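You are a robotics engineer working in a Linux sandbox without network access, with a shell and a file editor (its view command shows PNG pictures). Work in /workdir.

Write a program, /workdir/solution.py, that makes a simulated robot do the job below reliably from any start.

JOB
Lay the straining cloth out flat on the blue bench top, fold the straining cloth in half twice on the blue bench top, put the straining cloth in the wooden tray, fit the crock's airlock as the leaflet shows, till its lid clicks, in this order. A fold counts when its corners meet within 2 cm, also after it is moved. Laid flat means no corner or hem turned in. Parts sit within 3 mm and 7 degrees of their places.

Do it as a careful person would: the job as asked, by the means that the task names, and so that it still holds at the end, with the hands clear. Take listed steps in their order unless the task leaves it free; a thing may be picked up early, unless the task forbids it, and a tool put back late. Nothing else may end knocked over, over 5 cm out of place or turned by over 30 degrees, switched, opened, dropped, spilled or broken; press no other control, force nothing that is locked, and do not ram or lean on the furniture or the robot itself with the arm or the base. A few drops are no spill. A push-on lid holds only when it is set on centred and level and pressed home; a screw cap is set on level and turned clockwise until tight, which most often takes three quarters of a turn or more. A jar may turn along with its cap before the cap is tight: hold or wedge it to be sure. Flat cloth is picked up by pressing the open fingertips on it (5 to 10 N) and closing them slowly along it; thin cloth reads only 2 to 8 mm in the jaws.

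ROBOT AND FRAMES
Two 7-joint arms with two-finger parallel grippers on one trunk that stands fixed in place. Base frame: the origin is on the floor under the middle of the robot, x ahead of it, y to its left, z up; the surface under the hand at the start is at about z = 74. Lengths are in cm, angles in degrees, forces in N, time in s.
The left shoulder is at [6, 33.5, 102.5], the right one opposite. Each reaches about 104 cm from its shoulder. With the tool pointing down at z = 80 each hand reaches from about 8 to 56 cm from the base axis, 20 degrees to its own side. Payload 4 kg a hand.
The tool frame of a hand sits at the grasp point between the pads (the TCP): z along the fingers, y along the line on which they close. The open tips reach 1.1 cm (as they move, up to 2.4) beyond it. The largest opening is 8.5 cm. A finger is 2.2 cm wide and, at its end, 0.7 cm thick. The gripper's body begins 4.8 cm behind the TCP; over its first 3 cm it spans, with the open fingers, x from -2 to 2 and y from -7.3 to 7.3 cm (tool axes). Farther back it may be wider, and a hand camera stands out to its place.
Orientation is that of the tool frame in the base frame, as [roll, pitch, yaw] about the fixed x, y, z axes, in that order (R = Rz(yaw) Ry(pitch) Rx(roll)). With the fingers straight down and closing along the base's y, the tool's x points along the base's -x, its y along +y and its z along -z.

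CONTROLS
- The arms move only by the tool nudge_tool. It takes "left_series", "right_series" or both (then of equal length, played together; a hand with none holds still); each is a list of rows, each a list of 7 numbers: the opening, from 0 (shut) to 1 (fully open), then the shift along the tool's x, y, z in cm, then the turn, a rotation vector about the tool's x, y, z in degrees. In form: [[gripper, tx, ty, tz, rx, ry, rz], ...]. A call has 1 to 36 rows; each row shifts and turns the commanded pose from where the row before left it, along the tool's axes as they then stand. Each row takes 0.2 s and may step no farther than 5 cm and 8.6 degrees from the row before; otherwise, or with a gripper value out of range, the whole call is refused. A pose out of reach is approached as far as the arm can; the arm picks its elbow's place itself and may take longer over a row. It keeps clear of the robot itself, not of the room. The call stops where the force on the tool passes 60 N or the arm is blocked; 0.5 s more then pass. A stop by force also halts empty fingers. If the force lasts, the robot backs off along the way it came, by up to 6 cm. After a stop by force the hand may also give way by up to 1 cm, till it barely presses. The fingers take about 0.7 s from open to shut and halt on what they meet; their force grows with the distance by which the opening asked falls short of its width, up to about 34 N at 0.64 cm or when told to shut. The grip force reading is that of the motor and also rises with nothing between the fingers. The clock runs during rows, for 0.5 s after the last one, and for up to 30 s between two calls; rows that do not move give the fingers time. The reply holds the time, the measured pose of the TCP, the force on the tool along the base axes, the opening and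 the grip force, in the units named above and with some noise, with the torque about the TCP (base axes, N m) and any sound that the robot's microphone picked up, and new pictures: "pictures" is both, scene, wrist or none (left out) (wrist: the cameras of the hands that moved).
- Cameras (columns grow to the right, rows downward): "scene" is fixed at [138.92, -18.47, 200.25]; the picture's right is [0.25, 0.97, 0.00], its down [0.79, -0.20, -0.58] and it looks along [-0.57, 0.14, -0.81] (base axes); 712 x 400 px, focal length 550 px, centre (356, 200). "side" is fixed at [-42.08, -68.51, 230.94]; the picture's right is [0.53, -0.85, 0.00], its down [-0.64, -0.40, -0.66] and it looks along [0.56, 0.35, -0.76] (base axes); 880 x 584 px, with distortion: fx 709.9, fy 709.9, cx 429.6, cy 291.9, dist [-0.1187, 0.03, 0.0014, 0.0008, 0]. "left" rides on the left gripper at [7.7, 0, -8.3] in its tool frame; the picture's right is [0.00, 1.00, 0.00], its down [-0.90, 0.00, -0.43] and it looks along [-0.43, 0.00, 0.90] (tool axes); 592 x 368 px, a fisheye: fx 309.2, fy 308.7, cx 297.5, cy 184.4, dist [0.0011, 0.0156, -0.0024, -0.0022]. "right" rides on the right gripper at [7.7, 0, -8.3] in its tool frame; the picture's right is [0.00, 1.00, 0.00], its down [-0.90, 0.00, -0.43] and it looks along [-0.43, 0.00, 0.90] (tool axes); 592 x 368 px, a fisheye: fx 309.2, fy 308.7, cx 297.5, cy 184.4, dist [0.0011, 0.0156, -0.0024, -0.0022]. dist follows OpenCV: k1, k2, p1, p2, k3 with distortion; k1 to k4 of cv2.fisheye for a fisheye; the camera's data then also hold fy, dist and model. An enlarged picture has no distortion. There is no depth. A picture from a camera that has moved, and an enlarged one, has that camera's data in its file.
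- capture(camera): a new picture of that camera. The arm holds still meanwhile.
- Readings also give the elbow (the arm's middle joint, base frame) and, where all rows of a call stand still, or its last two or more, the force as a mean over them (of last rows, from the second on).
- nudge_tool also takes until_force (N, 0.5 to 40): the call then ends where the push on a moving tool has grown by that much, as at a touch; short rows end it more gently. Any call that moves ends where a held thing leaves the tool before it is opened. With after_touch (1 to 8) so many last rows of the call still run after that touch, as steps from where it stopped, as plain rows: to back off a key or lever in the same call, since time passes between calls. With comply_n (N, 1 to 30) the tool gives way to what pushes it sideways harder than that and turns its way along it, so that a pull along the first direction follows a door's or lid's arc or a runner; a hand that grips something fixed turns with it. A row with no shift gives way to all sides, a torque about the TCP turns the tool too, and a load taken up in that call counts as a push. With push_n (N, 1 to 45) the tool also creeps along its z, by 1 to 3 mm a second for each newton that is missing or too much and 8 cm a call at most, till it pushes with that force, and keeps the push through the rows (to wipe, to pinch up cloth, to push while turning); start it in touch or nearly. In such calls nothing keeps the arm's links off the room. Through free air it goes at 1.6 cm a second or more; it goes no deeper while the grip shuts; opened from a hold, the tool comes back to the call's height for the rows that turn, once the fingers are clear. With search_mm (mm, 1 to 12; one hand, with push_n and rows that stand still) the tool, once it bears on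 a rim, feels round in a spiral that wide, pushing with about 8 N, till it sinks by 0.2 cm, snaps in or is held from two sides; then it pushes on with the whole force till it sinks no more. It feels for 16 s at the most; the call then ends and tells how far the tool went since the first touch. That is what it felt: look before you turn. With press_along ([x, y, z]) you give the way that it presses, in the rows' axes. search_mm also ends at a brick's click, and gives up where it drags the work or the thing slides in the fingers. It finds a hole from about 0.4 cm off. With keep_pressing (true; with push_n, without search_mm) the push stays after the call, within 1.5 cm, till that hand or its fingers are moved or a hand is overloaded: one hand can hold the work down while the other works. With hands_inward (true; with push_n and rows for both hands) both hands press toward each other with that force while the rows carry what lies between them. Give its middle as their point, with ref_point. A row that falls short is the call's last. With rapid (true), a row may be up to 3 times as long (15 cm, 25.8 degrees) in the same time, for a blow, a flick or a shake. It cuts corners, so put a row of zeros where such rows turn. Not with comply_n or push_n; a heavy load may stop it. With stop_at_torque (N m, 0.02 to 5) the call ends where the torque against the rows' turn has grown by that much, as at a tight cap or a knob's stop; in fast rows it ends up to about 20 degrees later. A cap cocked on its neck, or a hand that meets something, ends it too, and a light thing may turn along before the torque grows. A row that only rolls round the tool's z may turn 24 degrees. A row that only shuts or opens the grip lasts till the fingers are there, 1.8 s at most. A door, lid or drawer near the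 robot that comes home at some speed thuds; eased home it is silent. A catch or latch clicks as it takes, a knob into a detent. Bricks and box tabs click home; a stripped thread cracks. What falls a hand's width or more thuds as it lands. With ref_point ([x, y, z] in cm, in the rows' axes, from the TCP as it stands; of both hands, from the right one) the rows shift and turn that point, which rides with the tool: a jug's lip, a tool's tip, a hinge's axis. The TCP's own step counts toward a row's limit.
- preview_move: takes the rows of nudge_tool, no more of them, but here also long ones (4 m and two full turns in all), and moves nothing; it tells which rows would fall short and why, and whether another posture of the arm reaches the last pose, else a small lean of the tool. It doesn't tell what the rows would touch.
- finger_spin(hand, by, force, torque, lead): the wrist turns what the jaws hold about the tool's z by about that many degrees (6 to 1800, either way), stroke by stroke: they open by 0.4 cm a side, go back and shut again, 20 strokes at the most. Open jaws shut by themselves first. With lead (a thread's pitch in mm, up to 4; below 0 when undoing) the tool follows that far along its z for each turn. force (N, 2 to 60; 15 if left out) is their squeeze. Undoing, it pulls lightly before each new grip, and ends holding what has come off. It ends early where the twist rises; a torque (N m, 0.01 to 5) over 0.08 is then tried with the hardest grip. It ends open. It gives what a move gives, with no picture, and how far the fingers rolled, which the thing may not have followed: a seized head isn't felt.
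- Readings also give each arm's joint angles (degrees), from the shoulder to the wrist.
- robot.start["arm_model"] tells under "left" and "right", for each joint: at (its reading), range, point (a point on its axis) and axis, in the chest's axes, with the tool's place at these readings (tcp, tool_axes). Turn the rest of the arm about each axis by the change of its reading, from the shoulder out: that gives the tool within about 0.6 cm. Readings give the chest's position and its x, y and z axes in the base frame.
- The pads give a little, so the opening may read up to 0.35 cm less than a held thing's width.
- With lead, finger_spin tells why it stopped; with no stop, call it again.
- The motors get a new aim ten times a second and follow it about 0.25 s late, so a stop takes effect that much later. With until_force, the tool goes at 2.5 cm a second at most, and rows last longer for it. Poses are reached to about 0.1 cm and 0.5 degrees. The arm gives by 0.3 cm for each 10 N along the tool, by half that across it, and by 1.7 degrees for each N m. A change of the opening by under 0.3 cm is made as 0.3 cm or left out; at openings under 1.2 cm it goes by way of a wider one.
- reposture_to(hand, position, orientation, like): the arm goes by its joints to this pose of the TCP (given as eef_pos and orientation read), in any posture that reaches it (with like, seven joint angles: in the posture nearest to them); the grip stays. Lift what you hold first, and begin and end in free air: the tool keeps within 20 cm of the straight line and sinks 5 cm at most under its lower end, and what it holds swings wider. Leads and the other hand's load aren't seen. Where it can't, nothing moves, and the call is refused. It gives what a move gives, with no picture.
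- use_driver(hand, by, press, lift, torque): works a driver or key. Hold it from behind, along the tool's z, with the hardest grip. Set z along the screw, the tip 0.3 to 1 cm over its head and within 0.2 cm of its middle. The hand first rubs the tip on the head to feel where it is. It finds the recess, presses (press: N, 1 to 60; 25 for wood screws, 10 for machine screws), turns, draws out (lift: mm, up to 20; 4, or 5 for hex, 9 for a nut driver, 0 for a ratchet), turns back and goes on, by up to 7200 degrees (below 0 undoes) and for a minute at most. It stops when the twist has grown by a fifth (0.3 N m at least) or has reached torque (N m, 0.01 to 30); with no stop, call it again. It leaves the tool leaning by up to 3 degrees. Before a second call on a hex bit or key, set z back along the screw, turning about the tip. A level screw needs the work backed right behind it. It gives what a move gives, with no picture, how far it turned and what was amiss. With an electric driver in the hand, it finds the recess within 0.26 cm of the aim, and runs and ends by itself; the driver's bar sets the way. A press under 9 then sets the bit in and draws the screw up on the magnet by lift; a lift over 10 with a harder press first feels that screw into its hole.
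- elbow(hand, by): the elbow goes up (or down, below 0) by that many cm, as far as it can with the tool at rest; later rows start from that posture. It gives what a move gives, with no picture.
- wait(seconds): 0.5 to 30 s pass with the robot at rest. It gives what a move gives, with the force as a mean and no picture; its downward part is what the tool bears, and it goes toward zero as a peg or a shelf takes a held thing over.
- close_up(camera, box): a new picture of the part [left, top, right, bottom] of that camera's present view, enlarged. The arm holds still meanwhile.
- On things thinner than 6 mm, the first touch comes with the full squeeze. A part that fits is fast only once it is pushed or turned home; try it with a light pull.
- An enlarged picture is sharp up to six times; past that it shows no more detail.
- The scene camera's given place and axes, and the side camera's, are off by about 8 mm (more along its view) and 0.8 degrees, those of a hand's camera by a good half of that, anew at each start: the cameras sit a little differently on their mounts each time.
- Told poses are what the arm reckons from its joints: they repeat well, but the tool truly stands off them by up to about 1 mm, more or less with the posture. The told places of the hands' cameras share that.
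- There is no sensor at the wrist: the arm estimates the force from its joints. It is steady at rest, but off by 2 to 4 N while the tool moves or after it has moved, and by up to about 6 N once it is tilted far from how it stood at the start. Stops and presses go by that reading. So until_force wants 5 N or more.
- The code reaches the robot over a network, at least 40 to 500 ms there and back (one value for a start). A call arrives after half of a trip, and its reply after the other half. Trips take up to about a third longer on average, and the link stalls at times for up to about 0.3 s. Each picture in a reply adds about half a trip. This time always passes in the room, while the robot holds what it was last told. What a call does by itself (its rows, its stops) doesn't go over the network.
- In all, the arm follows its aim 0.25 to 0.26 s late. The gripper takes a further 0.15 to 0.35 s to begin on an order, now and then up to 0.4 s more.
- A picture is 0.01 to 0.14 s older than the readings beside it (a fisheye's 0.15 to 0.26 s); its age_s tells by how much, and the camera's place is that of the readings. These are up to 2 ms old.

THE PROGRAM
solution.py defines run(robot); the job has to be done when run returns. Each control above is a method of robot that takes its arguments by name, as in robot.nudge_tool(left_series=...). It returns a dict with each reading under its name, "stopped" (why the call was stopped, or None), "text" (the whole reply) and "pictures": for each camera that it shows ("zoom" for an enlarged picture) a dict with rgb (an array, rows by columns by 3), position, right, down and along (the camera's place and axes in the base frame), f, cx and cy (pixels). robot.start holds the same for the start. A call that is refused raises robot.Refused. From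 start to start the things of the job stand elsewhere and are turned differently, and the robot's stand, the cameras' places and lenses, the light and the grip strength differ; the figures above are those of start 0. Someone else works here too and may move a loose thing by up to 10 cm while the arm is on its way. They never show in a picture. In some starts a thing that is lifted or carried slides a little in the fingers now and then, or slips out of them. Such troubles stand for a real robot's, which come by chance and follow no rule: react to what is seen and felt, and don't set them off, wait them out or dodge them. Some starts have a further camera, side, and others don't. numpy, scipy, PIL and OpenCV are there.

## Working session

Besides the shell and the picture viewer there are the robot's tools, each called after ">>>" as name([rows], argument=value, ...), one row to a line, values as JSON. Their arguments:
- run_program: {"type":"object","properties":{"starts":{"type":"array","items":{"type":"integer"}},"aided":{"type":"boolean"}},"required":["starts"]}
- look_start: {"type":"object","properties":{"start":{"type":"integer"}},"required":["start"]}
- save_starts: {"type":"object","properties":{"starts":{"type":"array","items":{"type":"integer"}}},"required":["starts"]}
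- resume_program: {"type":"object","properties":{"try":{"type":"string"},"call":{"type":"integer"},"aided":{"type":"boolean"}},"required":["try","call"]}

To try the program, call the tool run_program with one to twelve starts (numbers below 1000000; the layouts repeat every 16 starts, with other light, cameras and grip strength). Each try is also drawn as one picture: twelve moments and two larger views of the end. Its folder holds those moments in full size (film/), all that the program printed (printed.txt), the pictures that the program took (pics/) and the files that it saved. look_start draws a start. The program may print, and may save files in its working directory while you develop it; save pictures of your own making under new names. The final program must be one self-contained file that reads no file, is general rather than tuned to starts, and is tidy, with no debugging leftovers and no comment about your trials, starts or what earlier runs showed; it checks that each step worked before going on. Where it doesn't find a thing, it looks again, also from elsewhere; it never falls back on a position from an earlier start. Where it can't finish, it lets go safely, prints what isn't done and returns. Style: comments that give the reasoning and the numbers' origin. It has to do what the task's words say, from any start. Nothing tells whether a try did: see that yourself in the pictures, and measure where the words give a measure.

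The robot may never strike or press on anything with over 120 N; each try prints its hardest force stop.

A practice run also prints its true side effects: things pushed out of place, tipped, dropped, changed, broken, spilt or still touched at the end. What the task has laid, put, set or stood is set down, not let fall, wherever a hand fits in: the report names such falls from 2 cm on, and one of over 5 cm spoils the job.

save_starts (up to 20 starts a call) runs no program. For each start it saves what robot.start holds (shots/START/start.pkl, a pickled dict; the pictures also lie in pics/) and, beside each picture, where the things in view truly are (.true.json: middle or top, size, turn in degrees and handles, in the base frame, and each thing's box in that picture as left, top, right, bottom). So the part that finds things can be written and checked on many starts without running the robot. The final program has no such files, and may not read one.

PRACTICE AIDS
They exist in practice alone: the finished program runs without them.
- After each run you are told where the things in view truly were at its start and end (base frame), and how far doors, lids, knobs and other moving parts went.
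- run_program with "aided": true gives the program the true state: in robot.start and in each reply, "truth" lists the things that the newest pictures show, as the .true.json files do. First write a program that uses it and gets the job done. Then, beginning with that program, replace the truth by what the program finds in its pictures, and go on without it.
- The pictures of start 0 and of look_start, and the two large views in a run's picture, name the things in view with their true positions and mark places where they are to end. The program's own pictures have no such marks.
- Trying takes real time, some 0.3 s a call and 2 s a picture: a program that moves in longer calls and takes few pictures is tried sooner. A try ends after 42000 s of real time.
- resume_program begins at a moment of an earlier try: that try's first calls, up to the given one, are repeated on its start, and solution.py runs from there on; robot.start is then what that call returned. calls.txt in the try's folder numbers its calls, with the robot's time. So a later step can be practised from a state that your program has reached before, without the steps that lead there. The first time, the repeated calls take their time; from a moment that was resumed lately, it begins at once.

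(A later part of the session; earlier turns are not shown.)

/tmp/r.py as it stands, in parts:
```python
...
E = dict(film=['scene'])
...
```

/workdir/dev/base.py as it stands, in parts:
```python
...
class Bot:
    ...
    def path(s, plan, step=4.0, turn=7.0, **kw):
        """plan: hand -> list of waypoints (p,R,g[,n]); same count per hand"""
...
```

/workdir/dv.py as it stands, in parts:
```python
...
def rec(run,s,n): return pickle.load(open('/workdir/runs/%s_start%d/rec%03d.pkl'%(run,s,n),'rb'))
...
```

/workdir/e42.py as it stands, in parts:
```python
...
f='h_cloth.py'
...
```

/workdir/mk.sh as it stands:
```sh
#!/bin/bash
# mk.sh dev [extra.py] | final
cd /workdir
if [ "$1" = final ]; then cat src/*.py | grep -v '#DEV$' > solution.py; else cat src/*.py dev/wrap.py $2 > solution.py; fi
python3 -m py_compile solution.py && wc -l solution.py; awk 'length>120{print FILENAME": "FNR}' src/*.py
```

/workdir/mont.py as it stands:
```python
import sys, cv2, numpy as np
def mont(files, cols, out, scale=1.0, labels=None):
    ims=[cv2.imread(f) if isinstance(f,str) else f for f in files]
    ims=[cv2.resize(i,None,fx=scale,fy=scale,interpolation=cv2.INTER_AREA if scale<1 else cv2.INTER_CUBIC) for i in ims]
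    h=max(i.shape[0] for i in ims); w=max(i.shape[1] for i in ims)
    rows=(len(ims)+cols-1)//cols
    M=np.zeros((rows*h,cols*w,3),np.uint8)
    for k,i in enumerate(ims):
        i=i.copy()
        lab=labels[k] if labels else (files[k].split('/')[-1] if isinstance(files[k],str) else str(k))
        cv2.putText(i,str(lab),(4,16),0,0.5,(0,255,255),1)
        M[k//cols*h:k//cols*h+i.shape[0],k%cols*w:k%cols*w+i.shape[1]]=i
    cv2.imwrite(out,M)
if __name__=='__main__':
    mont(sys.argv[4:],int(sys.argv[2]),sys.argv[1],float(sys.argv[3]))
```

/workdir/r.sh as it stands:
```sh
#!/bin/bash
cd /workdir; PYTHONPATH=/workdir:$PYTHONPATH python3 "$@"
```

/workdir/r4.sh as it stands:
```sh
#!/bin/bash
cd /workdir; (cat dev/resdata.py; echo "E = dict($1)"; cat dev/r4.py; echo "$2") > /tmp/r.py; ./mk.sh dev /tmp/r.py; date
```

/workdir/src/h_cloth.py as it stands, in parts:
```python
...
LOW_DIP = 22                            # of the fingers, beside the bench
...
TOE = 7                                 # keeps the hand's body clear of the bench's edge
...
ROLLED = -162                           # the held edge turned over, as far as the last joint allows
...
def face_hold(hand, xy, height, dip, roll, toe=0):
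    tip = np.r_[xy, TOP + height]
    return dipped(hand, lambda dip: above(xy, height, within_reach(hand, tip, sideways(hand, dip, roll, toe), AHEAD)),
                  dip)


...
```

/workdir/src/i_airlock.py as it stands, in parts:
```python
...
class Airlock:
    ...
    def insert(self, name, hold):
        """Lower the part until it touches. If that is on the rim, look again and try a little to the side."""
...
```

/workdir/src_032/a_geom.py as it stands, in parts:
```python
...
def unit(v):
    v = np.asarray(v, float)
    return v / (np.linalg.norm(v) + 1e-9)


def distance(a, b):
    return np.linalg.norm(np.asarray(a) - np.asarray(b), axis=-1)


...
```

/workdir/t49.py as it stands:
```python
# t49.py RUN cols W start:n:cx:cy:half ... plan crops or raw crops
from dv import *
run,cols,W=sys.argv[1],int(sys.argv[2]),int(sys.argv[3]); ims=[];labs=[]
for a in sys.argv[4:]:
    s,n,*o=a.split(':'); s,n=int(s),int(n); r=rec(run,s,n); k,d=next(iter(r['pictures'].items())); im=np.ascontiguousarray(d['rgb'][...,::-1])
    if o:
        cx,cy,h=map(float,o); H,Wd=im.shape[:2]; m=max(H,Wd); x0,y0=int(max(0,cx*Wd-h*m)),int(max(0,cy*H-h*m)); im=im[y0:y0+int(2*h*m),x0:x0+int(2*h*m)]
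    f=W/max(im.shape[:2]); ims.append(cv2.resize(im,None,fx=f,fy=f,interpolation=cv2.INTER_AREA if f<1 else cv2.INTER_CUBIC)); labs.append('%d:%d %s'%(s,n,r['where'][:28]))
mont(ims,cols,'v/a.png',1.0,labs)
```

```bash
cd /workdir && python3 t54.py 031 033; python3 t50.py 022 029 031 | cut -c1-150
```

```text
033_start218  D34 far-true [+0.7 -0.1] was-true0 [+3.  +0.2] pull 0.0 lowdx 0.4 drag 0.0 lower -1.3 top-low [+1.5 -0.1] spread 2.0
022_start1/l  D34 len[0.1 0.1] over[1.7 3.1] | after R-0.1 L-0.3 | pull 2.8 | top-far L-0.2 R+1.6 | lower L -0.1 | true top-low [-0.1 -0.4]
022_start12/  D34 len[ 0.2 -0.2] over[1.8 2. ] | after R-0.5 L-0.6 | pull 2.4 | top-far L+0.2 R-0.1 | lower L -0.7 | true top-low [-0.2 -0.4]
022_start14/  D34 len[-0.3 -0.2] over[1.2 2.5] | after R-0.1 L-0.4 | pull 1.5 | top-far L-0.1 R+0.5 | lower L -0.3 | true top-low [ 0.1 -0.8]
022_start2/l  D34 len[-0.4 -0.1] over[1.1 3. ] | after R+0.1 L-0.6 | pull 2.5 | top-far L-0.3 R+1.2 | lower L -0.3 | true top-low [-0.3 -0.5]
022_start4/l  D34 len[-0.1  0.2] over[1.1 3. ] | after R-0.1 L-0.3 | pull 1.9 | top-far L-1.1 R+1.0 | lower L 0.7 | true top-low [-0.1  0.7]
022_start5/l  D39 len[0.1 0.7] over[1.5 2.9] | after R+0.2 L-0.3 | pull 1.9 | top-far L-0.6 R+1.1 | lower L 0.3 | true top-low [0.4 0.1]
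022_start51/  D34 len[-0.4  0. ] over[1.2 2.8] | after R-0.1 L-0.2 | pull 2.3 | top-far L-0.3 R+0.9 | lower L 0.1 | true top-low [-0.8  0.2]
022_start6/l  D34 len[0.  0.5] over[1.7 3. ] | after R-0.2 L-0.3 | pull 2.3 | top-far L-0.1 R+1.2 | lower L -0.2 | true top-low [ 0.6 -0.4]
022_start7/l  D34 len[ 0.1 -0.3] over[2.  2.5] | after R-0.3 L+0.0 | pull 1.7 | top-far L-0.4 R+0.6 | lower L 0.4 | true top-low [ 0.6 -0.2]
022_start8/l  D34 len[-0.3 -0.2] over[1.1 2.7] | after R-0.1 L-0.7 | pull 1.7 | top-far L-0.6 R+1.2 | lower L -0.1 | true top-low [ 0.6 -1.1]
022_start9/l  D34 len[-0.6  0.2] over[1.  3.2] | after R-0.4 L-0.1 | pull 2.5 | top-far L+0.3 R+0.4 | lower L -0.4 | true top-low [-0.6 -0.3]
029_start53/  D34 len[0.3 0.2] over[1.8 2.7] | after R+0.1 L-0.4 | pull 2.9 | top-far L+0.0 R+1.2 | lower L -0.4 | true top-low [ 0.2 -3.2]
029_start57/  D34 len[-0.2 -0.1] over[1.7 2.4] | after R+0.1 L-0.4 | pull 2.3 | top-far L-0.1 R+1.4 | lower L -0.2 | true top-low [0.2 0.5]
029_start58/  D39 len[0.  0.8] over[1.7 2.7] | after R-0.7 L-0.5 | pull 2.4 | top-far L+0.5 R+0.8 | lower L -1.1 | true top-low [0.5 0.9]
029_start59/  D39 len[0.3 0.5] over[1.9 2.2] | after R+0.1 L+0.1 | pull 1.9 | top-far L-0.1 R+0.7 | lower L 0.2 | true top-low [0.7 0.2]
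029_start60/  D39 len[0.2 0.2] over[1.8 2.1] | after R-0.1 L+0.4 | pull 1.6 | top-far L+0.9 R-0.2 | lower L -0.5 | true top-low [ 0.9 -2.5]
029_start62/  D39 len[0.3 0.4] over[1.9 2.2] | after R-0.2 L-0.5 | pull 2.1 | top-far L-0.2 R-0.3 | lower L -0.4 | true top-low [-0.3 -2.3]
029_start66/  D34 len[-0.   0.2] over[1.8 2.6] | after R+0.1 L-0.1 | pull 1.7 | top-far L-0.3 R-0.1 | lower L 0.2 | true top-low [0.3 0.4]
029_start67/  D34 len[-0.4  0.1] over[1.5 2.3] | after R-0.1 L-0.0 | pull 1.5 | top-far L-0.2 R+0.2 | lower L 0.2 | true top-low [0.4 0.4]
029_start71/  D39 len[0.7 0.5] over[2.  2.8] | after R+0.3 L-0.0 | pull 2.4 | top-far L-0.0 R+1.5 | lower L 0.0 | true top-low [0.1 0.7]
031_start112  D39 len[0.4 0.8] over[2.1 3. ] | after R+1.6 L-0.3 | pull 2.1 | top-far L+1.0 R+2.6 | lower L -1.3
031_start114  D34 len[0.2 0.1] over[2.  2.8] | after R+0.1 L-0.8 | pull 2.6 | top-far L-0.4 R+1.3 | lower L -0.3
031_start115  D34 len[0.3 0.2] over[2.  2.8] | after R+0.2 L-0.0 | pull 1.7 | top-far L+0.3 R+1.0 | lower L -0.3
031_start117  D34 len[0.1 0.6] over[2.2 2.9] | after R+0.0 L-0.3 | pull 2.4 | top-far L+0.3 R+0.6 | lower L -0.5
031_start119  D39 len[0.2 0.9] over[1.3 3.1] | after R+0.2 L-0.3 | pull 2.9 | top-far L-0.0 R+1.5 | lower L -0.3
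031_start121  D34 len[-0.1  0. ] over[2.  2.8] | after R-0.1 L-0.1 | pull 2.3 | top-far L+0.2 R+0.8 | lower L -0.3
031_start122  D34 len[-0.   0.6] over[2.  2.8] | after R+0.3 L-0.5 | pull 2.2 | top-far L+0.2 R+0.6 | lower L -0.7
031_start123  D34 len[-0.4  0.4] over[1.5 3.4] | after R-0.0 L-0.7 | pull 1.9 | top-far L-0.4 R+1.2 | lower L -0.3
031_start124  D34 len[-0.3  0. ] over[1.3 2.9] | after R-0.2 L-0.5 | pull 1.9 | top-far L-0.3 R+1.0 | lower L -0.2
031_start125  D34 len[-0.6  0.4] over[1.7 2.7] | after R-0.1 L-0.2 | pull 2.2 | top-far L+0.7 R-0.0 | lower L -1.0
031_start126  D39 len[0.4 0.8] over[1.9 2.7] | after R+0.7 L-0.2 | pull 1.9 | top-far L+0.3 R+1.4 | lower L -0.5
031_start127  D34 len[0.1 0. ] over[1.6 3. ] | after R-0.2 L-0.2 | pull 2.3 | top-far L+0.1 R+1.1 | lower L -0.3
```

```bash
cd /workdir && cat > t55.py <<'EOF'
from dv import *
import re
ims=[];labs=[]
for a in sys.argv[1:]:
    run,s,*k=a.split(':'); s=int(s); k=int(k[0]) if k else 0
    L=open('runs/%s_start%d/log.txt'%(run,s)).read().split('\n')
    idx=[i for i,l in enumerate(L) if l.startswith('FAR left') and not L[i+2].startswith('FAR right')]
    n=int(re.search(r'#(\d+)',L[idx[k]-1]).group(1)); r=rec(run,s,n)
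    ims.append(np.ascontiguousarray(r['pictures']['left']['rgb'][...,::-1][:, 40:520])); labs.append(a)
mont(ims,4,'v/a.png',1.0,labs)
EOF
./r.sh t55.py 032:212 032:214 032:221 032:218 031:112 029:58 031:125 033:218 032:208 032:215 032:222 032:223 032:218:1 032:214:1 032:221:1 032:217
```

```text
(no output)
```

View /workdir/v/a.png

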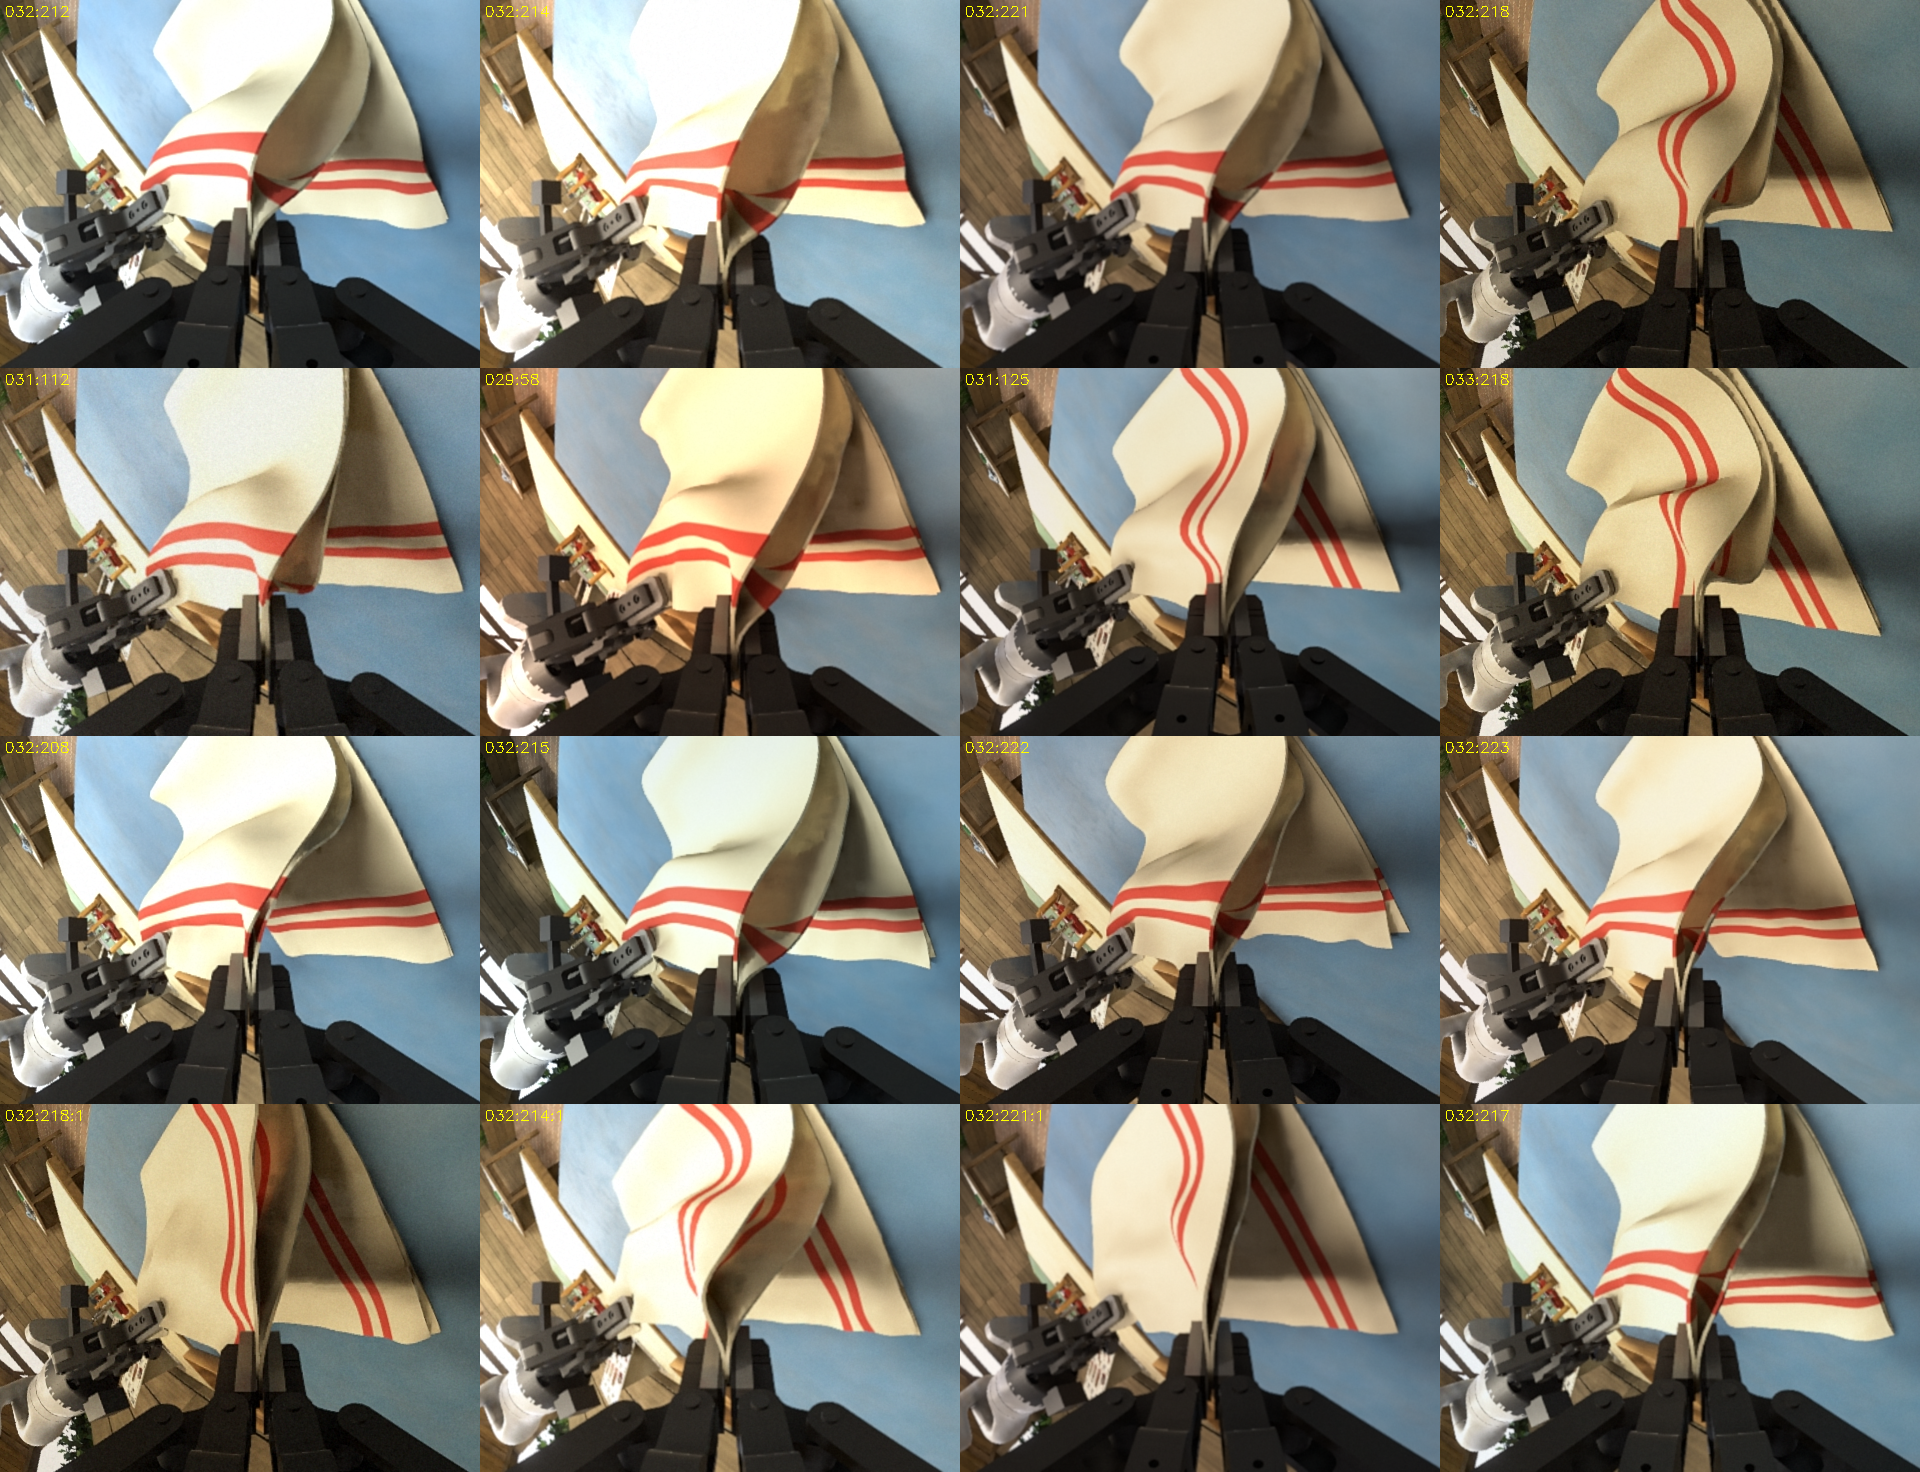

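```bash
cd /workdir && cat > /tmp/v1.py <<'EOF'
def fold_ways(hand, start, end, last, dip, lower=0.0):
    arch = [(-0.9, 0.24), (-0.7, 0.56), (-0.35, 0.82), (0, 0.93), (0.35, 0.74), (0.66, 0.44), (0.87, 0.2), (1, 0)]
    low = last - E.get('skim', 0); fw = unit(end - start); end = end + fw * E.get('fwd', 0)
    ways = [face_hold(hand, start + (end - start) * (1 + along) / 2,
                      max(low, height * distance(start, end) / 2 - lower * min(1, 1 + along)),
                      np.interp(k, [0.4, 0.9], [LOW_DIP, dip]), max(ROLLED, -198 * k), TOE * (0.5 - 1.5 * k))
            for k, (along, height) in zip(np.arange(1, 9) / 8, arch)]
    return ways + [face_hold(hand, end - fw * E.get('back', 0), last, dip, ROLLED, -TOE)]
EOF
./r4.sh "skim=1.0, fwd=0, back=0.5" "$(cat /tmp/v1.py)"
```

```text
2298 solution.py
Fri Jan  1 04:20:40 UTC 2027
```

>>> resume_program(try="032_start218", call=110, aided=true)

```text
start 218: the program ran to its end; ended at 295 s after 19 calls; force stops 0; side effects: none; picture: runs/034_start218/film.png
truly, at the start (base frame, cm): straining cloth middle [57.2, 2.2, 76.0], its own corners [[51.5, 8.8, 74.1], [46.3, 0.5, 74.7], [57.9, -9.2, 74.1], [69.0, 9.3, 74.1]], 25% lying open; blue bench top top [72.0, 0.1, 74.0], turned -90.0 degrees; wooden tray top [69.7, -39.5, 74.4], turned -66.0 degrees; cider crock middle [72.6, 26.8, 81.6], turned -67.0 degrees; green neck ring middle [42.8, 49.8, 74.5], turned -159.0 degrees; rubber bung middle [57.8, 42.0, 75.4], turned -81.0 degrees; airlock cup middle [43.1, 27.0, 77.5], turned -169.0 degrees; yellow float middle [69.7, 47.9, 76.0], turned 98.0 degrees; red airlock lid middle [59.3, 29.2, 75.1], turned -7.0 degrees; drilled block middle [45.5, 41.1, 75.5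], turned -90.0 degrees
truly, at the end (base frame, cm): straining cloth middle [59.9, -9.4, 74.5], its own corners [[68.0, 0.2, 74.7], [66.5, 0.3, 74.1], [67.0, 0.3, 74.3], [67.5, 0.5, 74.6]], 26% lying open; blue bench top top [72.0, 0.1, 74.0], turned -90.0 degrees; wooden tray top [91.8, -50.5, 74.4], turned -90.0 degrees; cider crock middle [72.6, 26.8, 81.6], turned -67.0 degrees; green neck ring middle [42.8, 49.8, 74.5], turned -159.0 degrees; rubber bung middle [57.8, 42.0, 75.4], turned -81.0 degrees; airlock cup middle [43.1, 27.0, 77.5], turned -169.0 degrees; yellow float middle [69.7, 47.9, 76.0], turned 98.0 degrees; red airlock lid middle [59.3, 29.2, 75.1], turned -7.0 degrees; drilled block middle [45.5, 41.1, 75.5], turned -90.0 degrees
```

```bash
cd /workdir; ./r4.sh "DOUBLE=dict(lower=0)" "$(cat /tmp/v1.py)"
```

```text
2298 solution.py
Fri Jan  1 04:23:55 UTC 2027
```

>>> resume_program(try="032_start218", call=110, aided=true)

```text
start 218: the program ran to its end; ended at 296 s after 19 calls; force stops 0; side effects: none; picture: runs/035_start218/film.png
truly, at the start (base frame, cm): straining cloth middle [57.2, 2.2, 76.0], its own corners [[51.5, 8.8, 74.1], [46.3, 0.5, 74.7], [57.9, -9.2, 74.1], [69.0, 9.3, 74.1]], 25% lying open; blue bench top top [72.0, 0.1, 74.0], turned -90.0 degrees; wooden tray top [69.7, -39.5, 74.4], turned -66.0 degrees; cider crock middle [72.6, 26.8, 81.6], turned -67.0 degrees; green neck ring middle [42.8, 49.8, 74.5], turned -159.0 degrees; rubber bung middle [57.8, 42.0, 75.4], turned -81.0 degrees; airlock cup middle [43.1, 27.0, 77.5], turned -169.0 degrees; yellow float middle [69.7, 47.9, 76.0], turned 98.0 degrees; red airlock lid middle [59.3, 29.2, 75.1], turned -7.0 degrees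; drilled block middle [45.5, 41.1, 75.5], turned -90.0 degrees
truly, at the end (base frame, cm): straining cloth middle [60.3, -9.4, 74.4], its own corners [[69.0, 0.2, 74.4], [66.5, 0.4, 74.1], [66.9, 0.3, 74.3], [68.5, 0.6, 74.1]], 28% lying open; blue bench top top [72.0, 0.1, 74.0], turned -90.0 degrees; wooden tray top [91.8, -50.5, 74.4], turned -90.0 degrees; cider crock middle [72.6, 26.8, 81.6], turned -67.0 degrees; green neck ring middle [42.8, 49.8, 74.5], turned -159.0 degrees; rubber bung middle [57.8, 42.0, 75.4], turned -81.0 degrees; airlock cup middle [43.1, 27.0, 77.5], turned -169.0 degrees; yellow float middle [69.7, 47.9, 76.0], turned 98.0 degrees; red airlock lid middle [59.3, 29.2, 75.1], turned -7.0 degrees; drilled block middle [45.5, 41.1, 75.5], turned -90.0 degrees
```

```bash
cd /workdir; python3 t54.py 033 034 035; grep -h -E 'MISSES|Trouble' runs/03[345]_*/log.txt
```

```text
033_start218  D34 far-true [+0.7 -0.1] was-true0 [+3.  +0.2] pull 0.0 lowdx 0.4 drag 0.0 lower -1.3 top-low [+1.5 -0.1] spread 2.0
034_start218  D34 far-true [+0.6 +0. ] was-true0 [+2.9 +0.2] pull 0.0 lowdx 0.5 drag 0.0 lower -1.2 top-low [+1. +0.] spread 1.6
035_start218  D34 far-true [+0.7 +0. ] was-true0 [+3.  +0.2] pull 0.0 lowdx 0.4 drag 0.0 lower -1.5 top-low [+2.  +0.1] spread 2.5
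MISSES [0.17 1.2  0.13] [1.02]
MISSES [ 0.47  0.27 -0.42] [1.01]
MISSES [0.04 3.25 1.62] [1.49]
    raise Trouble('the corners of the fold do not meet')
<run_path>.Trouble: the corners of the fold do not meet
```

```bash
cd /workdir && grep -E 'SEEN' runs/032_start212/log.txt | tail -4 | cut -c1-220; ls runs/032_start212/*.jpg | tail -6; python3 - <<'EOF'
import cv2,glob,sys
sys.path.insert(0,'/workdir')
from mont import mont
fs=sorted(glob.glob('runs/032_start212/c*.jpg'))[-6:]
ims=[cv2.imread(f) for f in fs]
ims=[cv2.resize(i[i.shape[0]//2-160:i.shape[0]//2+160,i.shape[1]//2-160:i.shape[1]//2+160] if i.shape[0]<400 else i,(560,560),interpolation=cv2.INTER_CUBIC) for i in ims]
mont(ims,3,'v/a.png',1.0,[f[-8:] for f in fs])
EOF
cat t51.py | head -30
```

```text
SEEN open 0.24 angle 1.0 size [17.2 18.3] gaps [0.7 0.4 1.  0.2] sides [0. 0. 0. 0.] spill 0.0 corners [[40.0, -5.2], [40.3, -23.5], [57.5, -23.2], [57.2, -4.9]] 
SEEN open 0.23 angle -3.0 size [17.2  18.32] gaps [1.1 0.3 1.2 0.2] sides [ 0. -0.  0.  0.] spill 0.0 corners [[35.6, -4.8], [34.7, -23.1], [51.9, -24.0], [52.8, -5.7]] 
SEEN open 0.26 angle 6.0 size [17.2 19.5] gaps [0.3 0.1 0.4 1.2] sides [ 0.4 -0.4 -0.3  0.9] spill 0.8 corners [[57.8, -3.2], [60.9, -22.8], [77.6, -21.2], [75.9, -2.1]] 
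SEEN open 0.25 angle 6.0 size [17.2 19.5] gaps [0.3 0.2 0.4 0.9] sides [ 0.4 -0.4 -0.3  0.5] spill 0.5 corners [[57.8, -3.2], [60.9, -22.8], [77.7, -21.2], [75.5, -2.2]] 
runs/032_start212/c143.jpg
runs/032_start212/c168.jpg
runs/032_start212/c174.jpg
runs/032_start212/c180.jpg
runs/032_start212/c212.jpg
runs/032_start212/c220.jpg
import re,glob,numpy as np,sys
np.set_printoptions(precision=1,suppress=True,linewidth=200)
known={208:1.14,209:.9,210:1.67,212:2.45,214:.86,215:1.6,216:.8,217:1.0,218:1.35,221:1.45,222:1.25,223:1.25,127:.9,124:1.15,126:1.9,119:.8,112:3.9,115:1.8,122:1.3,123:1.0,125:1.4,117:1.05,121:1.0}
for f in sorted(sum([glob.glob('runs/%s_*/log.txt'%r) for r in sys.argv[1:]],[])):
    L=open(f).read().split('\n')
    idx=[i for i,l in enumerate(L) if l.startswith('SEEN') and i and 'see_cloth_in_tray' in L[i-1]]
    end=[l for l in L if l.startswith('CLOTH END')]
    for i in idx:
        g=re.search(r'size \[(.*?)\] gaps \[(.*?)\] sides \[(.*?)\] spill (\S+)',L[i])
        m=end and re.search(r"'own_corners': (\[\[.*?\]\])",end[0])
        st=int(re.search(r'start(\d+)',f).group(1))
        if m:
            T=np.array(eval(m.group(1))); sp=np.linalg.norm(T[:,None]-T[None],axis=-1).max(); d=np.ptp(T,axis=0)
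        else: sp=known.get(st,np.nan); d=''
        print('%-14s'%f[5:17],g and 'open %s size %s gaps %s sides %s spill %s'%(L[i].split()[2],g.group(1),g.group(2),g.group(3),g.group(4)),'| %.1f'%sp,d, 'LAST' if i==idx[-1] else '')
```

View /workdir/v/a.png

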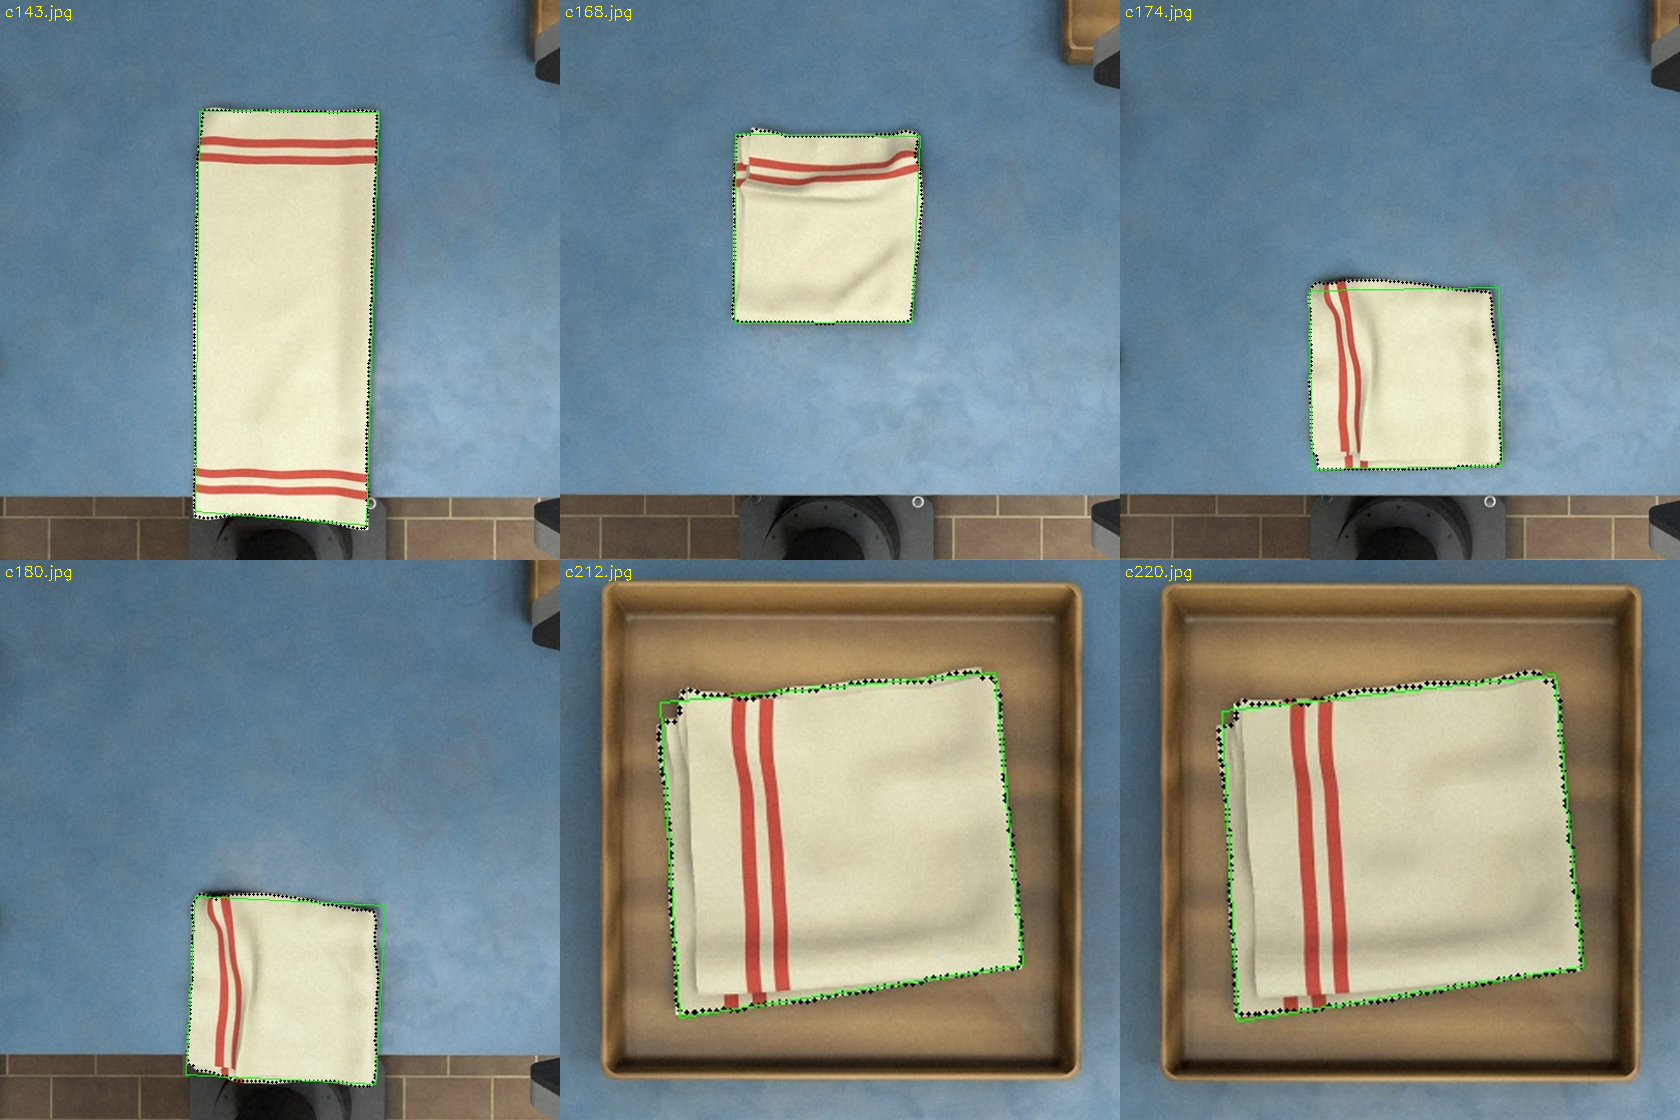

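```bash
cd /workdir && cat > /tmp/v1.py <<'EOF'
def fold_ways(hand, start, end, last, dip, lower=0.0):
    arch = list(zip((-0.9, -0.7, -0.35, 0, 0.35, 0.66, 0.87, 1), E.get('H', (0.24, 0.56, 0.82, 0.93, 0.74, 0.44, 0.2, 0))))
    low = last - E.get('skim', 0); fw = unit(end - start); end = end + fw * E.get('fwd', 0)
    ways = [face_hold(hand, start + (end - start) * (1 + along) / 2,
                      max(low, height * distance(start, end) / 2 - E.get('lower', 0) * min(1, 1 + along)),
                      np.interp(k, [0.4, 0.9], [LOW_DIP, dip]), max(E.get('roll', ROLLED), -198 * k), TOE * (0.5 - 1.5 * k))
            for k, (along, height) in zip(np.arange(1, 9) / 8, arch)]
    return ways + [face_hold(hand, end - fw * E.get('back', 0), last, dip, E.get('roll', ROLLED), -TOE)]
EOF
./r4.sh "H=(0.24,0.48,0.6,0.57,0.43,0.28,0.17,0), film=['scene']" "$(cat /tmp/v1.py)"
```

```text
2298 solution.py
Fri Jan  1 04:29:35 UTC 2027
```

>>> resume_program(try="032_start218", call=110, aided=true)

```text
start 218: the program ran to its end; ended at 295 s after 23 calls; force stops 0; side effects: none; picture: runs/036_start218/film.png
truly, at the start (base frame, cm): straining cloth middle [57.2, 2.2, 76.0], its own corners [[51.5, 8.8, 74.1], [46.3, 0.5, 74.7], [57.9, -9.2, 74.1], [69.0, 9.3, 74.1]], 25% lying open; blue bench top top [72.0, 0.1, 74.0], turned -90.0 degrees; wooden tray top [69.7, -39.5, 74.4], turned -66.0 degrees; cider crock middle [72.6, 26.8, 81.6], turned -67.0 degrees; green neck ring middle [42.8, 49.8, 74.5], turned -159.0 degrees; rubber bung middle [57.8, 42.0, 75.4], turned -81.0 degrees; airlock cup middle [43.1, 27.0, 77.5], turned -169.0 degrees; yellow float middle [69.7, 47.9, 76.0], turned 98.0 degrees; red airlock lid middle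 [59.3, 29.2, 75.1], turned -7.0 degrees; drilled block middle [45.5, 41.1, 75.5], turned -90.0 degrees
truly, at the end (base frame, cm): straining cloth middle [59.3, -9.4, 74.4], its own corners [[67.8, 0.1, 74.7], [66.5, 0.2, 74.1], [66.9, 0.2, 74.2], [67.6, 0.5, 74.4]], 26% lying open; blue bench top top [72.0, 0.1, 74.0], turned -90.0 degrees; wooden tray top [91.8, -50.5, 74.4], turned -90.0 degrees; cider crock middle [72.6, 26.8, 81.6], turned -67.0 degrees; green neck ring middle [42.8, 49.8, 74.5], turned -159.0 degrees; rubber bung middle [57.8, 42.0, 75.4], turned -81.0 degrees; airlock cup middle [43.1, 27.0, 77.5], turned -169.0 degrees; yellow float middle [69.7, 47.9, 76.0], turned 98.0 degrees; red airlock lid middle [59.3, 29.2, 75.1], turned -7.0 degrees; drilled block middle [45.5, 41.1, 75.5], turned -90.0 degrees
```

```bash
cd /workdir; python3 t54.py 036; grep -h -E 'MISSES|Trouble|LOOK|FAR' runs/036_*/log.txt | cut -c1-200; ./r.sh t49.py 036 3 520 $(ls runs/036_start218/rec*.pkl | tail -6 | sed 's/.*rec0*\([0-9]*\).pkl/218:\1/')
```

```text
036_start218  D34 far-true [+0.7 +0. ] was-true0 [+3.  +0.2] pull 0.0 lowdx 0.4 drag 0.0 lower -0.7 top-low [+1.  +0.1] spread 1.4
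LOOK 12.3 TRUE [[49.5, -1.5, 86.3], [66.5, 0.2, 74.1], [66.9, 0.2, 74.3], [49.6, -0.9, 86.0]] top 86.3 open 0.34
LOOK 23.0 TRUE [[60.9, -2.3, 81.6], [66.5, 0.2, 74.1], [66.9, 0.2, 74.3], [60.3, -1.7, 81.5]] top 82.1 open 0.29
FAR left [67.6  0.2] was [69.9  0.4] TRUE [[60.9, -2.3, 81.6], [66.5, 0.2, 74.1], [66.9, 0.2, 74.3], [60.3, -1.7, 81.5]] top 82.1 open 0.29
LOOK 28.8 TRUE [[66.9, -2.8, 78.8], [66.5, 0.2, 74.1], [66.9, 0.2, 74.3], [66.2, -2.1, 78.9]] top 80.5 open 0.26
MISSES [-0.12  0.67  1.01] [0.44]
LOOK end TRUE [[67.8, 0.1, 74.7], [66.5, 0.2, 74.1], [66.9, 0.2, 74.2], [67.6, 0.5, 74.4]] top 76.1 open 0.26
```

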